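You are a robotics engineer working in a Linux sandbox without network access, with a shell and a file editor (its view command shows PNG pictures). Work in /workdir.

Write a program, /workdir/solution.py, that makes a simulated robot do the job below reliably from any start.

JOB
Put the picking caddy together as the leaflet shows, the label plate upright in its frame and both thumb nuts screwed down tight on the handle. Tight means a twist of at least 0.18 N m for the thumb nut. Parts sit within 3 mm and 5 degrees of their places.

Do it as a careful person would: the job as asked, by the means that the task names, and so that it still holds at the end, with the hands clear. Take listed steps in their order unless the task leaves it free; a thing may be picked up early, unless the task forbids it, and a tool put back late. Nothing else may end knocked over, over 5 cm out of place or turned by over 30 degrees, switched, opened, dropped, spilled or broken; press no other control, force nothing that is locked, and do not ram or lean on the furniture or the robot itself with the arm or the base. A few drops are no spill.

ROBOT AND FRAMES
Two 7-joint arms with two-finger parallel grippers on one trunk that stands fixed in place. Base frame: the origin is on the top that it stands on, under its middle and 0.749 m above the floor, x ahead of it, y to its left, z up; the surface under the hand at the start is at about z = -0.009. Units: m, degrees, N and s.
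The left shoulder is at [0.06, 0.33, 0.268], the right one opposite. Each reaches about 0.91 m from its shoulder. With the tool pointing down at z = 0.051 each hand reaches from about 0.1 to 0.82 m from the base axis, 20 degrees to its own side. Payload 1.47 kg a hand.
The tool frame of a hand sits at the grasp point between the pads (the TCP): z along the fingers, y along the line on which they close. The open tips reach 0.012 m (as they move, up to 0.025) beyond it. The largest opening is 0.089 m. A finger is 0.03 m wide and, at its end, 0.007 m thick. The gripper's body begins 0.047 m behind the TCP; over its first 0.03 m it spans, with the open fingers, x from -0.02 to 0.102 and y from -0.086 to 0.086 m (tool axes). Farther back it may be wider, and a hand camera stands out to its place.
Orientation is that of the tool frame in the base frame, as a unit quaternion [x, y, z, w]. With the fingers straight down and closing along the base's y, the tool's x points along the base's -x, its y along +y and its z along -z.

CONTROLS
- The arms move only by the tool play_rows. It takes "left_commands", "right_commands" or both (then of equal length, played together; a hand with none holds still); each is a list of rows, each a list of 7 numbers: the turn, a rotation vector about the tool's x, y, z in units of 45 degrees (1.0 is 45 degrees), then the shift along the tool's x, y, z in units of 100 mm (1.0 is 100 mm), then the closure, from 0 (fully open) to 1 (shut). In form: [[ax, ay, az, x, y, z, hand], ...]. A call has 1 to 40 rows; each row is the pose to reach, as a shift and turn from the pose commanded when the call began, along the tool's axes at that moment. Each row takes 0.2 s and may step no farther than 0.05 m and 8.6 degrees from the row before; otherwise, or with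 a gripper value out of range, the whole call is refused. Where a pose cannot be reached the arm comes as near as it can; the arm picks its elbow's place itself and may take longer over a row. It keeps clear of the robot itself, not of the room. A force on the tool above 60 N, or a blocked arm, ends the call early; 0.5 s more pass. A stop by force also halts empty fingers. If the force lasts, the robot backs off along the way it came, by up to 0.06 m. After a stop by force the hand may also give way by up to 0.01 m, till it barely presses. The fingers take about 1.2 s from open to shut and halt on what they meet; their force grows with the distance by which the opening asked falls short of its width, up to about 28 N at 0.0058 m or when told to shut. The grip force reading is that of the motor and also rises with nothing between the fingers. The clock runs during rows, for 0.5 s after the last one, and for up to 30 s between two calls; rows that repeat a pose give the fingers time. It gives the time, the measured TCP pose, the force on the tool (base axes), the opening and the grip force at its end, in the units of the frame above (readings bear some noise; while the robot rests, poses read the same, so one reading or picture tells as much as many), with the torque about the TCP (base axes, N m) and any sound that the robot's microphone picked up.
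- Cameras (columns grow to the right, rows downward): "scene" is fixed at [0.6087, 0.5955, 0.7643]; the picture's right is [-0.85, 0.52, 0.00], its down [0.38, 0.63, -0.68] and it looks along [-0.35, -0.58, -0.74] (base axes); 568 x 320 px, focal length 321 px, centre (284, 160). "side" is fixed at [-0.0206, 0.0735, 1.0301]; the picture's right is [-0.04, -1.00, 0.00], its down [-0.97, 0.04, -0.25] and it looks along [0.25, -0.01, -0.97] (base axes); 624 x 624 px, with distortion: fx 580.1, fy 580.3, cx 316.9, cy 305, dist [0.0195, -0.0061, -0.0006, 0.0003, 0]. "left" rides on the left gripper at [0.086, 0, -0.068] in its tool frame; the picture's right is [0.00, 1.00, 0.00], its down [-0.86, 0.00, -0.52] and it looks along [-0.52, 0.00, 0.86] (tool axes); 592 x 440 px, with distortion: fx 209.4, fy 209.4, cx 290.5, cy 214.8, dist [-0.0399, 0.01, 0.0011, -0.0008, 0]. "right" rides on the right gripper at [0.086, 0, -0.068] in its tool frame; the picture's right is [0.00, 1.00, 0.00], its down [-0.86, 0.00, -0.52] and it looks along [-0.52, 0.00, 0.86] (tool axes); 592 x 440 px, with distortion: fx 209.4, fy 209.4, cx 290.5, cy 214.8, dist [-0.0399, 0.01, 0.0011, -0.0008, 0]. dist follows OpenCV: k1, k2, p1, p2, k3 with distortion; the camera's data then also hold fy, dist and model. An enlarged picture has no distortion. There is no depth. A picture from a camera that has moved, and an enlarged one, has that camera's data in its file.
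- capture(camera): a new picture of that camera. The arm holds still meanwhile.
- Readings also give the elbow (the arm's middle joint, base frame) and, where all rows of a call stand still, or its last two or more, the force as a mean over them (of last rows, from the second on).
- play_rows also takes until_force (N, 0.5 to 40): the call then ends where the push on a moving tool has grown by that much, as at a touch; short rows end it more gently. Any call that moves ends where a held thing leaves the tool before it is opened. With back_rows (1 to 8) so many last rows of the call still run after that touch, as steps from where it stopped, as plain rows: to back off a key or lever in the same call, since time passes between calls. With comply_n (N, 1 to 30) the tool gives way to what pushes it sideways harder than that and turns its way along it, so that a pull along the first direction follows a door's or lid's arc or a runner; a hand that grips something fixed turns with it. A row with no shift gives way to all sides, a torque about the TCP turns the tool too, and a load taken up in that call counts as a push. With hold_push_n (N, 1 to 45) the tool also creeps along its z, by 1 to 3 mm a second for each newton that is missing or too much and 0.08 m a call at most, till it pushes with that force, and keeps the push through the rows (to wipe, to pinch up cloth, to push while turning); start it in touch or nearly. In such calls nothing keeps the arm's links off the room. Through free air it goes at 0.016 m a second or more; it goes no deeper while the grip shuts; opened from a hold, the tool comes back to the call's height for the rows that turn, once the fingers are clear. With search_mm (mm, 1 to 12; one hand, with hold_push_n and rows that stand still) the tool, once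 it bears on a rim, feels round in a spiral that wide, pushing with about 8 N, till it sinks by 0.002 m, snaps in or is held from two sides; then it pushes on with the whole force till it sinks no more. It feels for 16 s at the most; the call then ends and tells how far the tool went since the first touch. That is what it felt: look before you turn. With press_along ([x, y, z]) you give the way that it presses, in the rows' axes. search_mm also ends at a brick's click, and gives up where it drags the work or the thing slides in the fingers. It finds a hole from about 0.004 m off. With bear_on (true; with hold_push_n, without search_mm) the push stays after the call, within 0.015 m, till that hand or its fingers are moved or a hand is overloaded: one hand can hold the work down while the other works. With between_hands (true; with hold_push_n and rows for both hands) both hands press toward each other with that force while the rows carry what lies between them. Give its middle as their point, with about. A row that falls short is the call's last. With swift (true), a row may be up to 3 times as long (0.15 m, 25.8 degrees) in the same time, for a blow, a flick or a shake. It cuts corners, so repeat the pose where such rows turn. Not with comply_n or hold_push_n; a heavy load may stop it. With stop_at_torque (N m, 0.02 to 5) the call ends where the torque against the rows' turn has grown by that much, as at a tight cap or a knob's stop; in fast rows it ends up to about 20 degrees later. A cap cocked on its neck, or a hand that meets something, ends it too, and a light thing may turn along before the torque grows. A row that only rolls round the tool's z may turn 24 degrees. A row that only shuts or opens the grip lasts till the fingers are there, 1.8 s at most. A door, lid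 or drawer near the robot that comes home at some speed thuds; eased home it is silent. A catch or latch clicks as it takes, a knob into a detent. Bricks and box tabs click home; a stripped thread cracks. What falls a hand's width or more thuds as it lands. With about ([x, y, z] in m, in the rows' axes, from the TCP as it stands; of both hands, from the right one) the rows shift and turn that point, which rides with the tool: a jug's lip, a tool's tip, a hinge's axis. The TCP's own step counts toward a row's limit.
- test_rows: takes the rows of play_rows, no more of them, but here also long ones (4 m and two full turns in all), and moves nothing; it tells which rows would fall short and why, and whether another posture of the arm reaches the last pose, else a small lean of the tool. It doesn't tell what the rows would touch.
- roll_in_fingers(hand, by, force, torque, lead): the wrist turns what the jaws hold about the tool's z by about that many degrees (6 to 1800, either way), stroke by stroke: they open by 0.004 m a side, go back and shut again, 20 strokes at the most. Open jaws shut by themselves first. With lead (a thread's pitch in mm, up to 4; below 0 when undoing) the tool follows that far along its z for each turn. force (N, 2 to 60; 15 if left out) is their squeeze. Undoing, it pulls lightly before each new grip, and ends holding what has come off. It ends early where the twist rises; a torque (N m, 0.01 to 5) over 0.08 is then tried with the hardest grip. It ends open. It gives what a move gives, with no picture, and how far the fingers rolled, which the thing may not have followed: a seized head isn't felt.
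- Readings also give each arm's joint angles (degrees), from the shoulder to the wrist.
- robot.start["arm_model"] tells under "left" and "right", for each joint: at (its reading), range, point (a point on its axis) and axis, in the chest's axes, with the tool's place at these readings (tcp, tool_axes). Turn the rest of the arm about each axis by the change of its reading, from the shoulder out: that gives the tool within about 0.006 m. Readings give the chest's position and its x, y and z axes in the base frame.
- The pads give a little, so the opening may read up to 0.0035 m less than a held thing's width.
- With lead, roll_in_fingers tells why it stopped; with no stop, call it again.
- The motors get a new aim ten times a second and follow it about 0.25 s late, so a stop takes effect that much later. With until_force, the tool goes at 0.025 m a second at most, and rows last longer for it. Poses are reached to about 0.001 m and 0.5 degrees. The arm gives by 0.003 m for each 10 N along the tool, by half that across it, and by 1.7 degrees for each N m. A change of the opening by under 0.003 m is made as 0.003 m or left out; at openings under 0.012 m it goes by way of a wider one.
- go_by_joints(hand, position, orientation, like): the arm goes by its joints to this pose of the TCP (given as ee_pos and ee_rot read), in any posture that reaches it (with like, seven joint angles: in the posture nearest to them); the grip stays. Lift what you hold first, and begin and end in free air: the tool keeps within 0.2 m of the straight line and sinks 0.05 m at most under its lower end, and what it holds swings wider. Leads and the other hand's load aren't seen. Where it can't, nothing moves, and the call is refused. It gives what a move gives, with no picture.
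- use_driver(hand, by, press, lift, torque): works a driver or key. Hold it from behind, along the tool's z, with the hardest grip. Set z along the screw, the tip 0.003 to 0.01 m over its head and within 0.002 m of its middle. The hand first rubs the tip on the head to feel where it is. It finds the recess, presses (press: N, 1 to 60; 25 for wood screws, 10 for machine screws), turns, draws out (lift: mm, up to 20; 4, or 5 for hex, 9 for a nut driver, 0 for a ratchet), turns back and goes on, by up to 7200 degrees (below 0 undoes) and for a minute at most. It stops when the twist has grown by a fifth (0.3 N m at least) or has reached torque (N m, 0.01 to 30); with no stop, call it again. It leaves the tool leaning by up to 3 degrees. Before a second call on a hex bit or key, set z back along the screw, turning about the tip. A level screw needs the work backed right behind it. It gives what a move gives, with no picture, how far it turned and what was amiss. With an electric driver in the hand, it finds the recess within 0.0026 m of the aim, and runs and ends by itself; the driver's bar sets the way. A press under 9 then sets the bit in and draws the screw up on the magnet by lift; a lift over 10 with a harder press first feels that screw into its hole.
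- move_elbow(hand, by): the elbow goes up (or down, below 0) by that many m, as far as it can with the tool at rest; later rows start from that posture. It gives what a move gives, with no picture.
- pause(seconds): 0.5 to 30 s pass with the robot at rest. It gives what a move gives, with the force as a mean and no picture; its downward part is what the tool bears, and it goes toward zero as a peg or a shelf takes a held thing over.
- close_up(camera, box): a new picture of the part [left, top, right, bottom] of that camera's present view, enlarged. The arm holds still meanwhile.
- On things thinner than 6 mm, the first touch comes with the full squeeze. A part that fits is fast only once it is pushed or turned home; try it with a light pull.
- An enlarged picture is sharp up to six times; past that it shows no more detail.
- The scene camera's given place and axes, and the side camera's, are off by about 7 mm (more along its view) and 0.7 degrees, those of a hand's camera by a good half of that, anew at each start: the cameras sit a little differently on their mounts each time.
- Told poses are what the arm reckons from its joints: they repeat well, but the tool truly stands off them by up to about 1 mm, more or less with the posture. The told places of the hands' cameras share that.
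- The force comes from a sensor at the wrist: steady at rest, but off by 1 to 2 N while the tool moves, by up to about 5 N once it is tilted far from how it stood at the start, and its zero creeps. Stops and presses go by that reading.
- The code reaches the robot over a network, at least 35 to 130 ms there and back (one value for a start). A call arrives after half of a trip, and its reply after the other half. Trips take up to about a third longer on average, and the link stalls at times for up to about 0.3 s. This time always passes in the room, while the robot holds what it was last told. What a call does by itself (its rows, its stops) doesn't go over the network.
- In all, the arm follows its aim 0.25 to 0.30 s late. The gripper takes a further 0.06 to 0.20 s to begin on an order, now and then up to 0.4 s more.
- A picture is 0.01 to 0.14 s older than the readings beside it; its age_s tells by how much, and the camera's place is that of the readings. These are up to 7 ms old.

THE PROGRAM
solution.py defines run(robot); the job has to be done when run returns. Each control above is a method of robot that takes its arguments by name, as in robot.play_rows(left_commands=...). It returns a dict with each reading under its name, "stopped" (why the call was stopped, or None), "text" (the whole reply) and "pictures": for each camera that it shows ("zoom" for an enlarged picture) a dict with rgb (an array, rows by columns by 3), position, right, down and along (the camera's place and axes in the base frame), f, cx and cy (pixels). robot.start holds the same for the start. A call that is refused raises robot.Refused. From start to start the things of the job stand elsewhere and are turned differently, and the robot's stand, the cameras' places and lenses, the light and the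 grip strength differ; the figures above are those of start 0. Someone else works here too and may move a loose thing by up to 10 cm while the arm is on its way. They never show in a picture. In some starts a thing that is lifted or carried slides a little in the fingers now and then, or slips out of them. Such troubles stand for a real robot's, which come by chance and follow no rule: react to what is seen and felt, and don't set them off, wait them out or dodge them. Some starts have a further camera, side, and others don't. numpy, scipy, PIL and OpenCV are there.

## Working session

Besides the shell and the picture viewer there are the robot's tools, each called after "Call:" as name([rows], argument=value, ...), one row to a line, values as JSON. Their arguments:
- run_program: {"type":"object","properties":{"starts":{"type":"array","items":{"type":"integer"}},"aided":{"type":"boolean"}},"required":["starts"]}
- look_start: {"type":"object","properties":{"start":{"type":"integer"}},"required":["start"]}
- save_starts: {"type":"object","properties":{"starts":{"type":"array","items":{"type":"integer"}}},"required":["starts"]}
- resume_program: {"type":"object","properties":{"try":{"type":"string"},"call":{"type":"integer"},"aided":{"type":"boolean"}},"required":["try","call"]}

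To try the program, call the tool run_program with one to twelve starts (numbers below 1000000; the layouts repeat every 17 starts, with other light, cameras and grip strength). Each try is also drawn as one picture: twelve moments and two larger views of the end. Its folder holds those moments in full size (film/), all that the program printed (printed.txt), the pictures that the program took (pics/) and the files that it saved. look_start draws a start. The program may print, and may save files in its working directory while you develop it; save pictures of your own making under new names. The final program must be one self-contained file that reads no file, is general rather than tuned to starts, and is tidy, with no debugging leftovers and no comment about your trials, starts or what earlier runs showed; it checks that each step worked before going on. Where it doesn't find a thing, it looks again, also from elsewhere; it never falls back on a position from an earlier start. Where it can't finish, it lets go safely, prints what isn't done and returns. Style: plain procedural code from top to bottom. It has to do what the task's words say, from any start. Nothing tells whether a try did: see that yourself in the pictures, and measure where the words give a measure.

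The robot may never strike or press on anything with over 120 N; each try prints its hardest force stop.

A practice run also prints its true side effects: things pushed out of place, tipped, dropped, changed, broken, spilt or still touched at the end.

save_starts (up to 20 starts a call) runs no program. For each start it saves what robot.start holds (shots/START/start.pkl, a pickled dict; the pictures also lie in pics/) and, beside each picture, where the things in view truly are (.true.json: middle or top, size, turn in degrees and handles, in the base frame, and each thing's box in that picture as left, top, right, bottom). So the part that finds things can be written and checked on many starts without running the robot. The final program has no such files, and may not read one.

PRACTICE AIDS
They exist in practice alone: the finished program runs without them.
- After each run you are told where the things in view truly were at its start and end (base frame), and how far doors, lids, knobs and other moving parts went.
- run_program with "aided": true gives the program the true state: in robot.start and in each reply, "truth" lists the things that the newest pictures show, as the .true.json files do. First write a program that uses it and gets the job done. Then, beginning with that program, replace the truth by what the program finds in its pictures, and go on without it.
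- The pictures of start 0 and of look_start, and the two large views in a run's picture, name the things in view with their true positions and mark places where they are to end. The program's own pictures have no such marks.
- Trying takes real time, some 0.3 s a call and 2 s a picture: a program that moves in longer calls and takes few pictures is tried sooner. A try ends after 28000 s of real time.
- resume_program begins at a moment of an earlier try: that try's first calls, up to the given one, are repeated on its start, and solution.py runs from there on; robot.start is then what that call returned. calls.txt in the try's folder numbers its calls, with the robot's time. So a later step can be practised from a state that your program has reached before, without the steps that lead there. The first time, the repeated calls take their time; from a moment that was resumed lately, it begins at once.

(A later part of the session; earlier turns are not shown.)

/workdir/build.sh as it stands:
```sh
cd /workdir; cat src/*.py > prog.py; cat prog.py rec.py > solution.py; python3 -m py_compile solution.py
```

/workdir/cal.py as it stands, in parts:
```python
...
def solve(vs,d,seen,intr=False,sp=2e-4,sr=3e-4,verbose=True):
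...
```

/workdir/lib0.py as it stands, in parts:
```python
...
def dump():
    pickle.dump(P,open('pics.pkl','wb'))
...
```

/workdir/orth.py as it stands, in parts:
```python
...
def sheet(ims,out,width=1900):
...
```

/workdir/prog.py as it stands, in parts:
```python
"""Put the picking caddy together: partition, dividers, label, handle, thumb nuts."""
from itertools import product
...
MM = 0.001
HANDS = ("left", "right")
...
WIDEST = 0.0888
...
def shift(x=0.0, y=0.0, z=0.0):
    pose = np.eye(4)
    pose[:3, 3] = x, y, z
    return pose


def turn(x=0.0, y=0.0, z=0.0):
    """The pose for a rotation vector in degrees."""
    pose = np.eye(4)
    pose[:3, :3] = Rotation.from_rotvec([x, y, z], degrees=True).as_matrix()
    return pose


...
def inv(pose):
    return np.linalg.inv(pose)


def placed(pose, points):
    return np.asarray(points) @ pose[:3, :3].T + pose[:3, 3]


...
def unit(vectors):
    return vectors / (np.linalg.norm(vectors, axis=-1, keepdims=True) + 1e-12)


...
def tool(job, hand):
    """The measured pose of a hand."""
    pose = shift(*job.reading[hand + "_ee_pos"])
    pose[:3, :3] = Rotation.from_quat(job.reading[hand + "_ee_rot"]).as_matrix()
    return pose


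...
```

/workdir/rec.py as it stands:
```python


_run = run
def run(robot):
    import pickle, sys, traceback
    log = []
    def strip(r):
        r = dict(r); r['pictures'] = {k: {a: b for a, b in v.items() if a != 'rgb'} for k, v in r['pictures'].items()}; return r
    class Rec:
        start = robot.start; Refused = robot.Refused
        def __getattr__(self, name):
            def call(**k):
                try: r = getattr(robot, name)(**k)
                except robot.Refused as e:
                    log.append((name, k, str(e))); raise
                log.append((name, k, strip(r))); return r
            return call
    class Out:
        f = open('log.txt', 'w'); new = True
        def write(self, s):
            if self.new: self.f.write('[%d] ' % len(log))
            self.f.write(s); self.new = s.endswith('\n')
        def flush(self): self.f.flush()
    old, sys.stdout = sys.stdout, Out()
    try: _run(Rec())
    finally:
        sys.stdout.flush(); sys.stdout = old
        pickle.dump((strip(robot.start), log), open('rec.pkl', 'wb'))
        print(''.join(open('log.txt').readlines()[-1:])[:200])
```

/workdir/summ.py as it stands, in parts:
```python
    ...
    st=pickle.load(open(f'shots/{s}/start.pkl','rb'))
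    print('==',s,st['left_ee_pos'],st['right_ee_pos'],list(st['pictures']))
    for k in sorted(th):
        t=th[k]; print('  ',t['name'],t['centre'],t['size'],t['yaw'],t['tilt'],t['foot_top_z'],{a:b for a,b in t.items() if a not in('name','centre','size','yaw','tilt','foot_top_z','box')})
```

View /workdir/pics/m.png

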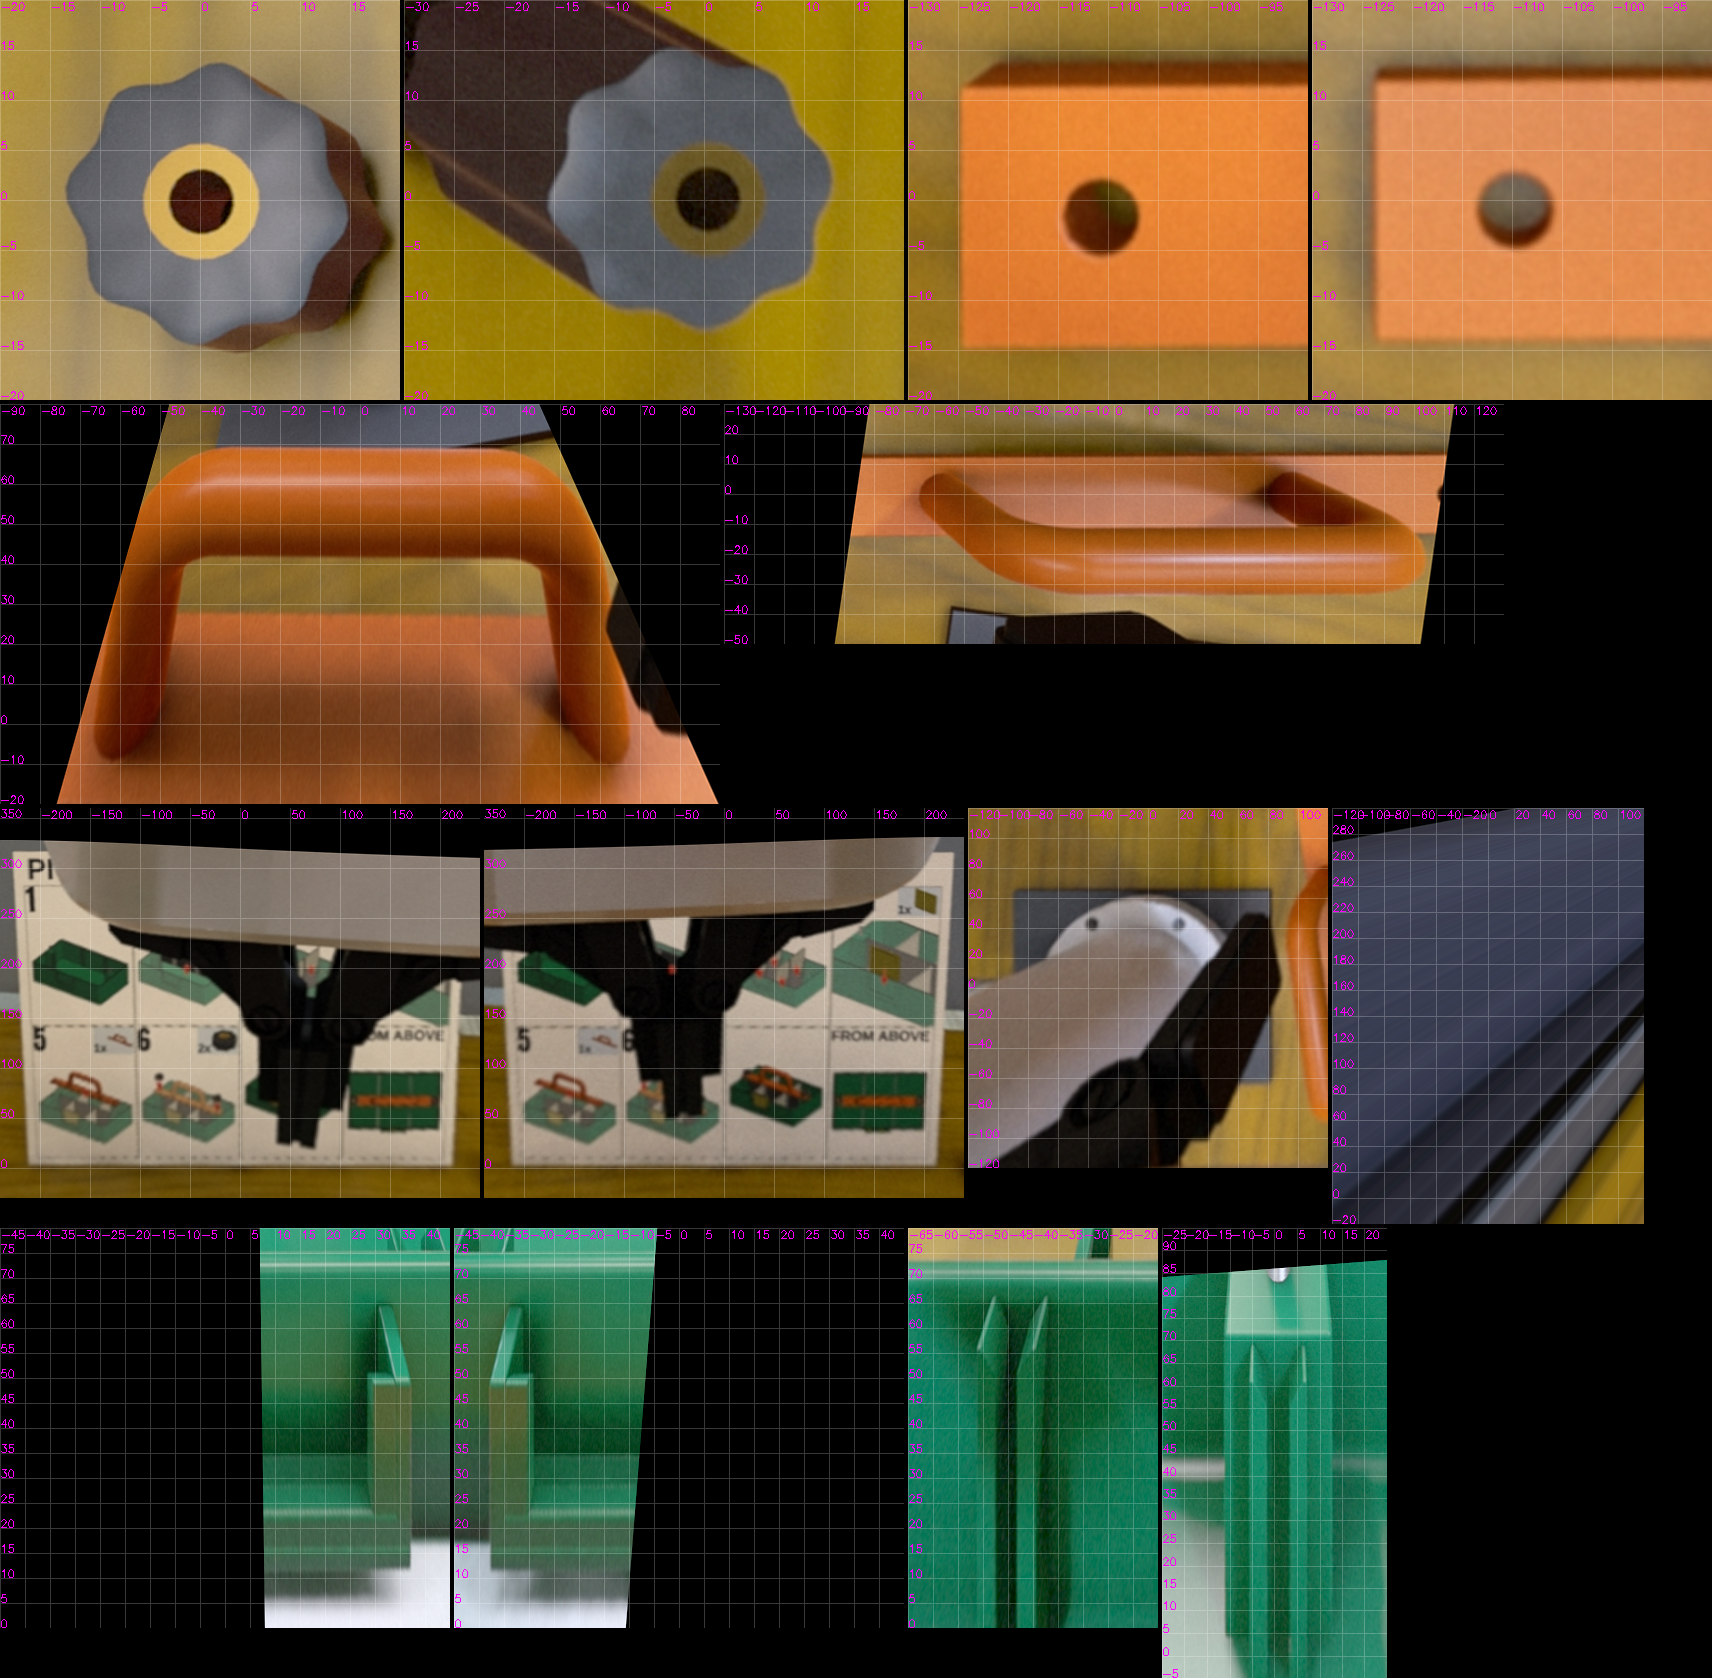

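```bash
cd /workdir; cat > src/20_shapes.py <<'E'


# ---------------------------------------------------------------- shapes (entered in mm)
# An edge sample is a row of: point, direction, the normals of its two faces, and a radius
# (for the outline of a round bar about that line). A box is a pose and three half sizes.

X, Y, Z = np.eye(3)


def line(a, b, face=Z, other_face=None, gap=4.0, radius=0.0):
    a, b = np.array(a, float), np.array(b, float)
    count = max(3, round(np.linalg.norm(b - a) / gap))
    faces = np.r_[face, face if other_face is None else other_face]
    return np.array([np.r_[(a + (b - a) * k / (count + 1)) * MM, unit(b - a), faces, radius * MM]
                     for k in range(1, count + 1)])


def ring(x, y, z, radius, count=16, lobes=0.0):
    angle = np.arange(count) * 2 * np.pi / count + np.array([[0], [1e-3]])
    reach = radius + lobes * np.cos(8 * angle)
    here, ahead = np.stack([x + reach * np.cos(angle), y + reach * np.sin(angle), z + 0 * angle], -1)
    return np.c_[here * MM, unit(ahead - here), np.tile(np.r_[Z, Z, 0], (count, 1))]


def bar(a, b, radius, gap=6.0):
    return np.vstack([line(a, b, Z, -Z, gap, side * radius) for side in (-1, 1)])


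def block(length, width, height, chamfer=0.0, gap=4.0):
    """The edges of a block that stands on the origin, less its chamfered lower corners."""
    x, y, edges = length / 2, width / 2, []
    for s in (-1, 1):
        edges += [line((-x, s * y, height), (x, s * y, height), Z, s * Y, gap),
                  line((s * x, -y, height), (s * x, y, height), Z, s * X, gap / 2),
                  line((chamfer - x, s * y, 0), (x - chamfer, s * y, 0), -Z, s * Y, gap)]
        if height > 10:
            edges += [line((e * x, s * y, chamfer), (e * x, s * y, height), e * X, s * Y, gap) for e in (-1, 1)]
    return np.vstack(edges)


def box(x0, x1, y0, y1, z0, z1):
    low, high = np.array([x0, y0, z0]) * MM, np.array([x1, y1, z1]) * MM
    return shift(*(low + high) / 2), np.abs(high - low) / 2


def moved(pose, boxes):
    return [(pose @ centre, half) for centre, half in boxes]


def tub_edges():
    edges = []
    for s in (-1, 1):
        edges += [line((s * 79.9, -118, 69.6), (s * 79.9, 118, 69.6), -s * X, gap=8),
                  line((-73, s * 124.9, 69.6), (73, s * 124.9, 69.6), -s * Y, gap=8),
                  line((-12, s * 99, 71), (12, s * 99, 71)), ring(0, s * 110, 90, 2.1, 8)]
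        edges += [line((e * 12, s * 99, 71), (e * 12, s * 120, 71)) for e in (-1, 1)]
    return np.vstack(edges)


def handle_edges():
    edges = [block(248, 26, 4, gap=10), bar((-36, 0, 56), (36, 0, 56), 8)]
    for s in (-1, 1):
        edges += [ring(s * 110, 0, 4, 3.75), bar((s * 57, 0, 8), (s * 53.5, 0, 40), 7.5)]
    return np.vstack(edges)


def leaflet_edges():
    corners = [(-210, -96, 3), (210, -96, 3), (210, 43, 264), (-210, 43, 264)]
    return np.vstack([line(corners[k - 1], corners[k], Z, -Z, 15) for k in range(4)])


def tip_reach(opening):
    """How far the finger tips stand beyond the TCP, in m."""
    return np.sqrt(0.055 ** 2 - (opening / 2 - 0.010) ** 2) - 0.030


def hand_boxes(opening):
    """The fingers and the body of a hand, and last its camera and the stalk of that."""
    y, tip, boxes = opening / 2 / MM, tip_reach(opening) / MM, []
    for s in (-1, 1):
        boxes += [box(-15, 15, s * y, s * (y + 6.5), tip - 45, tip),
                  box(-10, 10, s * y, s * (y + 13), tip - 45, tip - 12),
                  box(-14, 14, s * y, s * (y + 18), tip - 62, tip - 38),
                  box(-14, 14, s * (y + 5), s * (y + 31), tip - 75, tip - 48),
                  box(-14, 14, s * (y + 20), s * (52 + 0.78 * y), tip - 88, tip - 58)]
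    return boxes + [box(-22, 26, -52, 52, -80, -43), box(-57, 38, -52, 52, -175, -79),
                    box(-50, 50, -50, 50, -290, -175), box(72, 110, -14, 14, -97, -61), box(35, 85, -6, 6, -125, -88)]


def finger_edges():
    """The outline of the fully open fingers, as their own camera sees it."""
    y, tip, edges = WIDEST / 2 / MM, tip_reach(WIDEST) / MM, []
    for s in (-1, 1):
        edges += [line((15, s * (y + 6), tip - 14), (15, s * (y + 6), tip - 3), Z, -Z, 1.5),
                  line((13.9, s * (y + 1), tip - 0.7), (13.9, s * (y + 6), tip - 0.7), Z, -Z, 0.8),
                  line((-15, s * (y + 1), tip - 30), (-15, s * (y + 1), tip - 4), Z, -Z, 3)]
    return np.vstack(edges)


def plate_shape(length, thickness, height, colour):
    return SimpleNamespace(
        edges=block(length, thickness, height, 5), size=np.array([length, thickness, height]) * MM,
        boxes=[box(-length / 2, length / 2, -thickness / 2, thickness / 2, 0, height)],
        level=height * MM, foot=5 * MM, period=180, colour=colour,
        spots=np.array(list(product(np.linspace(-0.42, 0.42, 7) * length, [0], [height - 2, height - 5]))) * MM)


SHAPES = {
    "tub": SimpleNamespace(
        edges=tub_edges(), level=70 * MM, foot=0, period=180, colour="green",
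        boxes=[box(-80, -77, -125, 125, 0, 70), box(77, 80, -125, 125, 0, 70), box(-80, 80, -125, -122, 0, 70),
               box(-80, 80, 122, 125, 0, 70), box(-12, 12, -122, -99, 0, 71), box(-12, 12, 99, 122, 0, 71),
               box(-3, 3, -113, -107, 71, 90), box(-3, 3, 107, 113, 71, 90), box(-87, -80, -35, 35, 30, 64),
               box(-97, -81, -95, 95, 0, 20), box(81, 97, -95, 95, 0, 20),
               box(-50, 50, -142, -126, 0, 20), box(-50, 50, 126, 142, 0, 20)],
        spots=np.array(list(product([-77, 77], range(-110, 111, 44), [62]))
                       + list(product(range(-66, 67, 44), [-122, 122], [62]))) * MM),
    "leaflet": SimpleNamespace(
        edges=leaflet_edges(), level=3 * MM, foot=0, period=360, colour="light",
        boxes=moved(shift(0, -0.096, 0) @ turn(x=62), [box(-210, 210, 0, 300, -4, 3)])
        + [box(-150, 150, -20, 96, 0, 140)],
        spots=np.array([(x, -96 + 139 * k, 3 + 261 * k) for x, k in product(range(-200, 201, 80), (0.07, 0.5, 0.97))]) * MM),
    "partition": plate_shape(196, 4, 67, "dark"),
    "divider": plate_shape(74, 3, 64, "light"),
    "label": plate_shape(61, 3, 50, "yellow"),
    "handle": SimpleNamespace(
        edges=handle_edges(), level=4 * MM, foot=0, period=180, colour="orange",
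        boxes=[box(-124, 124, -13, 13, 0, 4), box(-56, 56, -8, 8, 48, 64), box(-65, -47, -8, 8, 4, 50),
               box(47, 65, -8, 8, 4, 50)],
        spots=np.array(list(product((-119, -98, -80, 80, 98, 119), (-6, 6), [4])) + [(-25, 0, 56), (25, 0, 56)]) * MM),
    "nut": SimpleNamespace(
        edges=np.vstack([ring(0, 0, 14.3, 13.3, 48, 1.0), ring(0, 0, 16, 5.8), ring(0, 0, 16, 3.2)]),
        level=15 * MM, foot=0, period=45, colour="dark", boxes=[box(-13, 13, -13, 13, 0, 14)],
        spots=ring(0, 0, 15, 9.5, 12)[:, :3]),
}

# The arms' columns and the camera pole, which hide things.
STAND = [box(15, 105, 285, 375, 0, 300), box(15, 105, -375, -285, 0, 300), box(-45, 45, -45, 45, 0, 70),
         box(-90, 90, -30, 30, 70, 120), box(-20, 20, -20, 20, 120, 900)]
E
cat > src/25_vision.py <<'E'


# ---------------------------------------------------------------- cameras

def distort(points, dist):
    x, y = points[..., 0], points[..., 1]
    r2 = np.minimum(x * x + y * y, 6)
    gain = 1 + r2 * (dist[0] + r2 * (dist[1] + r2 * dist[4]))
    return np.stack([x * gain + 2 * dist[2] * x * y + dist[3] * (r2 + 2 * x * x),
                     y * gain + 2 * dist[3] * x * y + dist[2] * (r2 + 2 * y * y)], -1)


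def project(view, points):
    local = (points - view.pose[:3, 3]) @ view.pose[:3, :3]
    flat = np.where(local[..., 2:] > 0.01, local[..., :2] / np.maximum(local[..., 2:], 0.01), 9)
    return distort(np.clip(flat, -9, 9), view.dist) * view.focal + view.centre


def make_view(picture, hand_pose, opening, correction):
    pose = shift(*picture["position"])
    axes = np.column_stack([picture["right"], picture["down"], picture["along"]])
    pose[:3, :3] = Rotation.from_matrix(axes).as_matrix()
    return SimpleNamespace(
        rgb=picture["rgb"], pose=pose @ correction, tool=hand_pose, opening=opening,
        image=cv2.GaussianBlur(picture["rgb"].astype(np.float32), (0, 0), 0.7),
        focal=np.array([picture["f"], picture.get("fy", picture["f"])]),
        centre=np.array([picture["cx"], picture["cy"]]) - 0.5, dist=picture.get("dist", np.zeros(5)))


def sample(image, pixels):
    grid = pixels.reshape(len(pixels), -1, 2).astype(np.float32)
    values = cv2.remap(image, grid, None, cv2.INTER_LINEAR, borderMode=cv2.BORDER_REPLICATE)
    return values.reshape(pixels.shape[:-1] + image.shape[2:])


def in_sight(view, points, boxes=(), margin=1 * MM):
    """Which points lie in the picture, hidden neither by the hand nor by one of the boxes."""
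    pixels = project(view, points)
    seen = np.all((pixels > 3) & (pixels < np.array(view.rgb.shape[1::-1]) - 4), -1)
    own = [(centre, half + margin) for centre, half in moved(view.tool, hand_boxes(view.opening)[:-2])]
    rays, clear = points[seen] - view.pose[:3, 3], True
    for centre, half in own + list(boxes):
        eye = placed(inv(centre), view.pose[:3, 3])[:, None]
        step = 1 / (centre[:3, :3].T @ rays.T + 1e-12)
        slack = np.abs(step) * half[:, None]
        enter, leave = (-eye * step - slack).max(0), (-eye * step + slack).min(0)
        clear = clear & ((enter > leave) | (enter > 0.99) | (leave < 0))
    seen[seen] = clear
    return seen


# ---------------------------------------------------------------- fitting shapes to pictures

def outline(view, edges, pose, boxes=()):
    """The edge samples that a view shows: their numbers, points, pixels and normals in the picture."""
    points = placed(pose, edges[:, :3])
    along, face, other_face = (edges[:, k:k + 3] @ pose[:3, :3].T for k in (3, 6, 9))
    sight = unit(view.pose[:3, 3] - points)
    points = points + edges[:, 12:] * unit(np.cross(along, sight))
    facing = np.maximum((face * sight).sum(1), (other_face * sight).sum(1)) > 0.01
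    index = np.flatnonzero(facing & (np.abs((along * sight).sum(1)) < 0.985) & in_sight(view, points, boxes))
    pixels = project(view, points[index])
    ahead = unit(project(view, points[index] + 1e-4 * along[index]) - pixels)
    return index, points[index], pixels, ahead[:, ::-1] * [-1, 1]


def nearest_steps(view, pixels, normals, reach):
    """The strongest step in colour within reach of each pixel, along its normal: offset, and strength from 0 to 1."""
    offsets = np.arange(-int(reach.max()) - 3, int(reach.max()) + 4.0)
    grid = (pixels[:, None, None] + offsets[:, None, None] * normals[:, None, None]
            + np.arange(-2.0, 3)[:, None] * (normals[:, ::-1] * [-1, 1])[:, None, None])
    colour = sample(view.image, grid).mean(2)
    step = np.linalg.norm(colour[:, 2:] - colour[:, :-2], axis=-1)
    before, here, after, offsets = step[:, :-2], step[:, 1:-1], step[:, 2:], offsets[2:-2]
    where = offsets + 0.5 * (after - before) / np.maximum(2 * here - before - after, 1e-6)
    strength = here ** 2 / (here ** 2 + (6 + 0.08 * colour[:, 2:-2].mean(-1)) ** 2)
    strength *= (here >= before) & (here > after) & (np.abs(where) <= reach[:, None])
    best = np.argmax(strength * here ** 0.3 * np.exp(-(offsets / reach[:, None]) ** 2), 1)[:, None]
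    strength = np.take_along_axis(strength, best, 1)[:, 0]
    return np.where(strength > 0, np.take_along_axis(where, best, 1)[:, 0], 0), strength


def nudged(pose, change):
    """The pose shifted (m) and turned (radians) in its own axes."""
    return pose @ shift(*change[:3]) @ turn(*np.degrees(change[3:]))


def leeway(x=0.0, y=0.0, z=0.0, about_x=0.0, about_y=0.0, about_z=0.0):
    """How far a pose may be off in its own axes, given in mm and degrees."""
    return np.r_[np.array([x, y, z]) * MM, np.radians([about_x, about_y, about_z])] + 1e-7


def fit(edges, pose, views, play, boxes=(), reaches=(2.0, 1.2, 0.7, 0.5)):
    """Draw a shape's edges onto those in the views. Gives the pose and the share of the outline that is there."""
    start, total, support = pose, np.zeros(6), 0.0
    for reach in reaches:
        slopes, misses, weights, scales = [], [], [], []
        for view in views:
            _, points, pixels, normals = outline(view, edges, pose, boxes)
            if len(points) == 0:
                continue
            depth = (points - view.pose[:3, 3]) @ view.pose[:3, 2]
            span = np.maximum(reach * MM * view.focal[0] / depth, 1.2 + reach)
            miss, strength = nearest_steps(view, pixels, normals, span)
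            slope = np.stack([((project(view, points + 1e-5 * axis) - pixels) * normals).sum(1) * 1e5
                              for axis in pose[:3, :3].T], 1)
            slopes.append(np.c_[slope, np.cross(placed(inv(pose), points), slope)])
            misses.append(miss)
            weights.append(strength)
            scales.append(span / 2)
        if not slopes:
            return pose, 0.0
        slope, miss, strength, scale = (np.concatenate(part) for part in (slopes, misses, weights, scales))
        change = np.zeros(6)
        for slack in (2.0, 1.0, 0.7):
            weight = strength / (1 + ((miss - slope @ change) / (slack * scale)) ** 2) / scale
            normal = slope.T @ (slope * weight[:, None]) + np.diag(play ** -2.0)
            change = np.linalg.solve(normal, slope.T @ (weight * miss) - total / play ** 2)
        total += change
        pose = nudged(start, total)
        support = (strength * np.exp(-((miss - slope @ change) / scale) ** 2)).sum() / (len(miss) + 5)
    return pose, support


# ---------------------------------------------------------------- calibrating a hand camera

def dome_rays(pixels):
    """The directions that the pixels of a stereographic picture of the lower half space stand for."""
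    flat = (pixels - 500) / 460
    square = (flat ** 2).sum(-1, keepdims=True)
    return np.concatenate([2 * flat, square - 1], -1) / (1 + square)


def dome_picture(view):
    """A view turned to the base's axes, as local contrast, and the mask of what it shows."""
    rays = dome_rays(np.stack(np.meshgrid(np.arange(1000.0), np.arange(1000.0)), -1)) + view.pose[:3, 3]
    grey = sample(np.log(view.image.mean(2) + 20), project(view, rays))
    grey = cv2.GaussianBlur(grey, (0, 0), 0.7) - cv2.GaussianBlur(grey, (0, 0), 4)
    grey /= np.sqrt(cv2.GaussianBlur(grey * grey, (0, 0), 8) + 0.03 ** 2)
    mask = cv2.resize(in_sight(view, rays[2::5, 2::5], margin=6 * MM).astype(np.uint8), (1000, 1000))
    return np.clip(128 + 45 * grey, 0, 255).astype(np.uint8), cv2.erode(mask, np.ones((19, 19)))


def common_marks(views):
    """Marks followed through several views: their rays in each camera's axes, and where each is seen."""
    images, masks = zip(*(dome_picture(view) for view in views))
    tracks = []
    for i, view in enumerate(views):
        marks = cv2.goodFeaturesToTrack(images[i], 150, 0.05, 10, mask=masks[i], blockSize=7)[:, 0]
        rays = dome_rays(marks.astype(float))
        guess = view.pose[:3, 3] + rays * view.pose[2, 3] / np.maximum(-rays[:, 2:], 0.4)
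        track = np.full((len(marks), len(views), 2), np.nan)
        for j, other in enumerate(views):
            ray = unit(guess - other.pose[:3, 3])
            start = (500 + 460 * ray[:, :2] / (1 - ray[:, 2:])).astype(np.float32)
            found, ok, _ = cv2.calcOpticalFlowPyrLK(images[i], images[j], marks, start, winSize=(13, 13),
                                                    maxLevel=2, flags=cv2.OPTFLOW_USE_INITIAL_FLOW)
            for k in np.flatnonzero(ok[:, 0] & sample(masks[j], found) & (np.abs(found - 500).max(1) < 490)):
                patches = cv2.getRectSubPix(images[i], (15, 15), marks[k]), cv2.getRectSubPix(images[j], (15, 15), found[k])
                if cv2.matchTemplate(*patches, cv2.TM_CCOEFF_NORMED)[0, 0] > 0.85:
                    track[k, j] = found[k]
        tracks.append(track)
    tracks = np.concatenate(tracks)
    tracks = tracks[np.isfinite(tracks[..., 0]).sum(1) >= 3]
    axes = np.array([view.pose[:3, :3] for view in views])
    return np.einsum("mvi,vij->mvj", dome_rays(np.nan_to_num(tracks)), axes), np.isfinite(tracks[..., 0])


def mount_error(views):
    """How a hand camera truly sits on its mount: turned so that its views agree, shifted so that the fingers fit."""
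    rays, seen = common_marks(views)
    poses = np.array([view.pose for view in views])
    prior = np.r_[leeway(5, 5, 8, 0.6, 0.6, 0.6), np.tile(leeway(0.2, 0.2, 0.2, 0.02, 0.02, 0.02), len(views))]

    def misses(errors):
        errors = errors[:6] + errors[6:].reshape(-1, 6)
        eyes = poses[:, :3, 3] + np.einsum("vij,vj->vi", poses[:, :3, :3], errors[:, :3])
        axes = poses[:, :3, :3] @ Rotation.from_rotvec(errors[:, 3:]).as_matrix()
        sight = np.einsum("vij,mvj->mvi", axes, rays) * seen[..., None]
        spread = np.eye(3) * (seen.sum(1) + 1e-9)[:, None, None] - sight.transpose(0, 2, 1) @ sight
        pull = seen @ eyes - (sight * (sight * eyes).sum(-1, keepdims=True)).sum(1)
        marks = np.linalg.solve(spread, pull[..., None]).transpose(0, 2, 1)
        return (unit(marks - eyes) - sight) * seen[..., None] * views[0].focal[0]

    errors = np.zeros(len(prior))
    for limit in (8, 3, 1.2, 0.7):
        good = np.linalg.norm(misses(errors), axis=-1).max(1) < limit
        rays, seen = rays[good], seen[good]
        errors = least_squares(lambda e: np.r_[2 * misses(e)[seen].ravel(), e / prior], errors,
                               x_scale=prior, loss="soft_l1", max_nfev=6).x
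    correction = nudged(np.eye(4), errors[:6])
    told = [inv(view.tool) @ view.pose for view in views]
    mount = shift(*np.mean(told, 0)[:3, 3])
    mount[:3, :3] = Rotation.from_matrix(np.array(told)[:, :3, :3]).mean().as_matrix()
    inward = [SimpleNamespace(**{**vars(view), "pose": mount @ correction, "tool": shift(z=-1)}) for view in views]
    fingers, support = fit(finger_edges(), np.eye(4), inward, leeway(2, 2, 2))
    print("marks", len(seen), (errors[:3] * 1e3).round(1), np.degrees(errors[3:6]).round(2), "fingers", (fingers[:3, 3] * 1e3).round(2), round(support, 2))  # DEBUG
    return inv(mount) @ inv(fingers) @ mount @ correction if support > 0.3 else correction
E
cat > dev.py <<'E'
import sys,pickle,glob,os,time,importlib
import numpy as np, cv2
from PIL import Image
os.system('sh /workdir/build.sh')
import prog; from prog import *
from orth import sheet
np.set_printoptions(suppress=True,linewidth=200,precision=4)
def load(d):
    start,log=pickle.load(open(d+'/rec.pkl','rb'))
    files=sorted((f for f in glob.glob(d+'/pics/*.png') if not os.path.basename(f).startswith('000_')),key=lambda f:int(os.path.basename(f).split('_')[0])); k=0
    for name,a,r in log:
        if isinstance(r,dict):
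            for c,p in r['pictures'].items(): p['file']=files[k]; k+=1
    for c,p in start['pictures'].items():
        p['file']=d+'/pics/000_%s.png'%c
        if os.path.exists(p['file']): p['rgb']=np.array(Image.open(p['file']).convert('RGB'))
    return start,log
def pic(p):
    p=dict(p); p['rgb']=np.array(Image.open(p['file']).convert('RGB')); return p
def raw_views(d,corr=None,calls=None):
    start,log=load(d); job=SimpleNamespace(reading=start); out=[]
    for n,(name,a,r) in enumerate(log):
        if not isinstance(r,dict): continue
        if 'left_ee_pos' in r: job.reading=r
        for c,p in r['pictures'].items():
            h=a['camera']
            if calls is not None and n+1 not in calls: continue
            v=make_view(pic(p),tool(job,h),job.reading[h+'_width'],np.eye(4) if corr is None else corr[h]); v.hand=h; v.call=n+1; v.truth=r.get('truth'); out.append(v)
    return out
def draw(v,items,scale=1,boxes=(),gain=1.3):
    im=cv2.resize((255*(v.rgb/255)**(1/gain)).astype(np.uint8),None,fx=scale,fy=scale,interpolation=cv2.INTER_CUBIC)
    for k,(e,T) in enumerate(items):
        if isinstance(e,str): e=SHAPES[e].edges
        for p in outline(v,e,T,boxes)[2]: cv2.circle(im,tuple(np.round(((p+.5)*scale-.5)*16).astype(int).tolist()),20,[(255,0,255),(0,255,255),(255,0,0)][k%3],-1,cv2.LINE_AA,4)
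    cv2.putText(im,str(getattr(v,'call','')),(4,14),0,0.5,(255,255,255),1)
    return im
NAMES={'caddy tub':'tub','long partition':'partition','short divider':'divider','label plate':'label','carry handle':'handle','thumb nut':'nut','leaflet':'leaflet'}
def truth(s):
    import json; out={}
    for f in glob.glob('/workdir/shots/%d/pics/*.true.json'%(s%17)):
        for t in json.load(open(f))['things']:
            n=NAMES[t['name']]; T=shift(*t['centre'][:2],t['foot_top_z'][0])@turn(z=t['yaw'])
            if n=='tub': T=T@turn(z=90)@shift(0.0035)
            out[n,tuple(t['centre'])]=T
    res={}
    for (n,_),T in out.items(): res.setdefault(n,[]).append(T)
    if 'tub' not in res: res['tub']=[res['partition'][0]@turn(z=90)@shift(-0.1,0.275,-0.005)]
    return res
E
cat > t3.py <<'E'
from dev import *
for d in ['runs/007_start2']+sorted(glob.glob('runs/008_*')):
    V=raw_views(d); t=time.time()
    corr={h:mount_error([v for v in V if v.hand==h]) for h in HANDS}
    pickle.dump(corr,open(d+'/corr.pkl','wb'))
print(time.time()-t)
V=raw_views(d,corr); ims=[]
for v in V[3],V[14]:
    T=v.tool; v.tool=T@shift(z=-1); ims.append(draw(v,[(finger_edges(),T)],4,gain=2)[900:1400,550:1800])
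sheet(ims,'pics/m.png')
E
python3 t3.py
```

```text
marks 327 [ 1.1  1.5 -9.5] [-0.2   0.04  0.47] fingers [ 2.6  -0.12 -2.91] 0.56
marks 443 [ 3.9 -2.1  2. ] [ 0.22  0.15 -0.02] fingers [ 2.49  0.31 -2.87] 0.54
marks 341 [-2.4  0.6 -3.7] [ 0.16 -0.47 -0.16] fingers [ 2.27  0.02 -3.04] 0.57
marks 403 [ 3.6  0.8 -2.7] [-0.4   0.25 -0.25] fingers [-0.84  0.24  0.46] 0.55
marks 331 [-1.9  3.5  6.4] [-0.03  0.08  0.02] fingers [ 1.98 -0.07 -2.55] 0.55
marks 317 [-5.5  3.  -3.5] [-0.07 -0.25  0.01] fingers [ 2.42  0.06 -2.57] 0.57
marks 377 [3.7 7.3 0.1] [ 0.21  0.05 -0.2 ] fingers [ 2.18 -0.02 -2.14] 0.56
marks 371 [-1.7  0.7  2.5] [-0.17  0.05 -0.08] fingers [ 2.28 -0.18 -2.86] 0.53
marks 214 [-0.8  3.8 -4.8] [-0.47  0.07 -0.46] fingers [ 2.55 -0.12 -3.56] 0.57
marks 291 [ 3.2  4.6 -2.9] [ 0.15  0.22 -0.09] fingers [ 2.21  0.14 -2.66] 0.56
marks 411 [ 0.1  0.4 -9.3] [-0.48 -0.4   0.14] fingers [ 2.71  0.03 -3.67] 0.51
marks 161 [ 2.4  0.9 -2. ] [-0.26  0.21 -0.18] fingers [ 0.95  1.02 -1.58] 0.58
marks 372 [ 2.7 -0.8 -0.9] [-0.19  0.26  0.21] fingers [ 1.82  0.14 -2.06] 0.54
marks 253 [-1.1 -1.8 -3.8] [ 0.46 -0.02 -0.16] fingers [ 2.2  -0.03 -2.56] 0.55
marks 486 [-4.2  0.2  1.9] [-0.24  0.25  0.17] fingers [ 2.25 -0.2  -2.76] 0.55
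marks 239 [0.1 2.6 5.8] [ 0.69  0.31 -0.37] fingers [ 2.14  0.08 -2.5 ] 0.53
marks 366 [ 1.5 -1.1 -2.8] [-0.1   0.29 -0.66] fingers [ 2.62 -0.04 -3.26] 0.55
marks 333 [1.5 2.6 8.5] [ 0.24  0.   -0.2 ] fingers [ 2.07  0.21 -2.38] 0.54
marks 261 [-4.4  3.6  9.9] [-0.08  0.11 -0.45] fingers [ 2.15 -0.14 -2.69] 0.57
marks 259 [-4.7  4.2  1.4] [-0.11  0.33  0.54] fingers [ 1.88 -0.05 -3.05] 0.55
marks 308 [-4.6  2.8  3.2] [-0.23  0.06  0.3 ] fingers [ 2.21 -0.17 -2.55] 0.54
marks 364 [-0.1  1.2  1.8] [ 0.08  0.13 -0.33] fingers [ 2.42 -0.05 -2.41] 0.57
marks 380 [2.1 2.9 6.1] [-0.27  0.05 -0.06] fingers [ 2.33  0.07 -2.84] 0.56
marks 222 [ 0.3  0.7 -0. ] [ 0.52 -0.09  0.33] fingers [ 1.99  0.17 -2.22] 0.57
marks 351 [ 0.7 -2.1 -6.8] [ 0.31 -0.11 -0.08] fingers [ 2.39 -0.16 -3.08] 0.57
marks 274 [ 3.3 -3.2  6.8] [ 0.63 -0.46 -0.1 ] fingers [ 2.36  0.14 -2.74] 0.54
5.920508623123169
```

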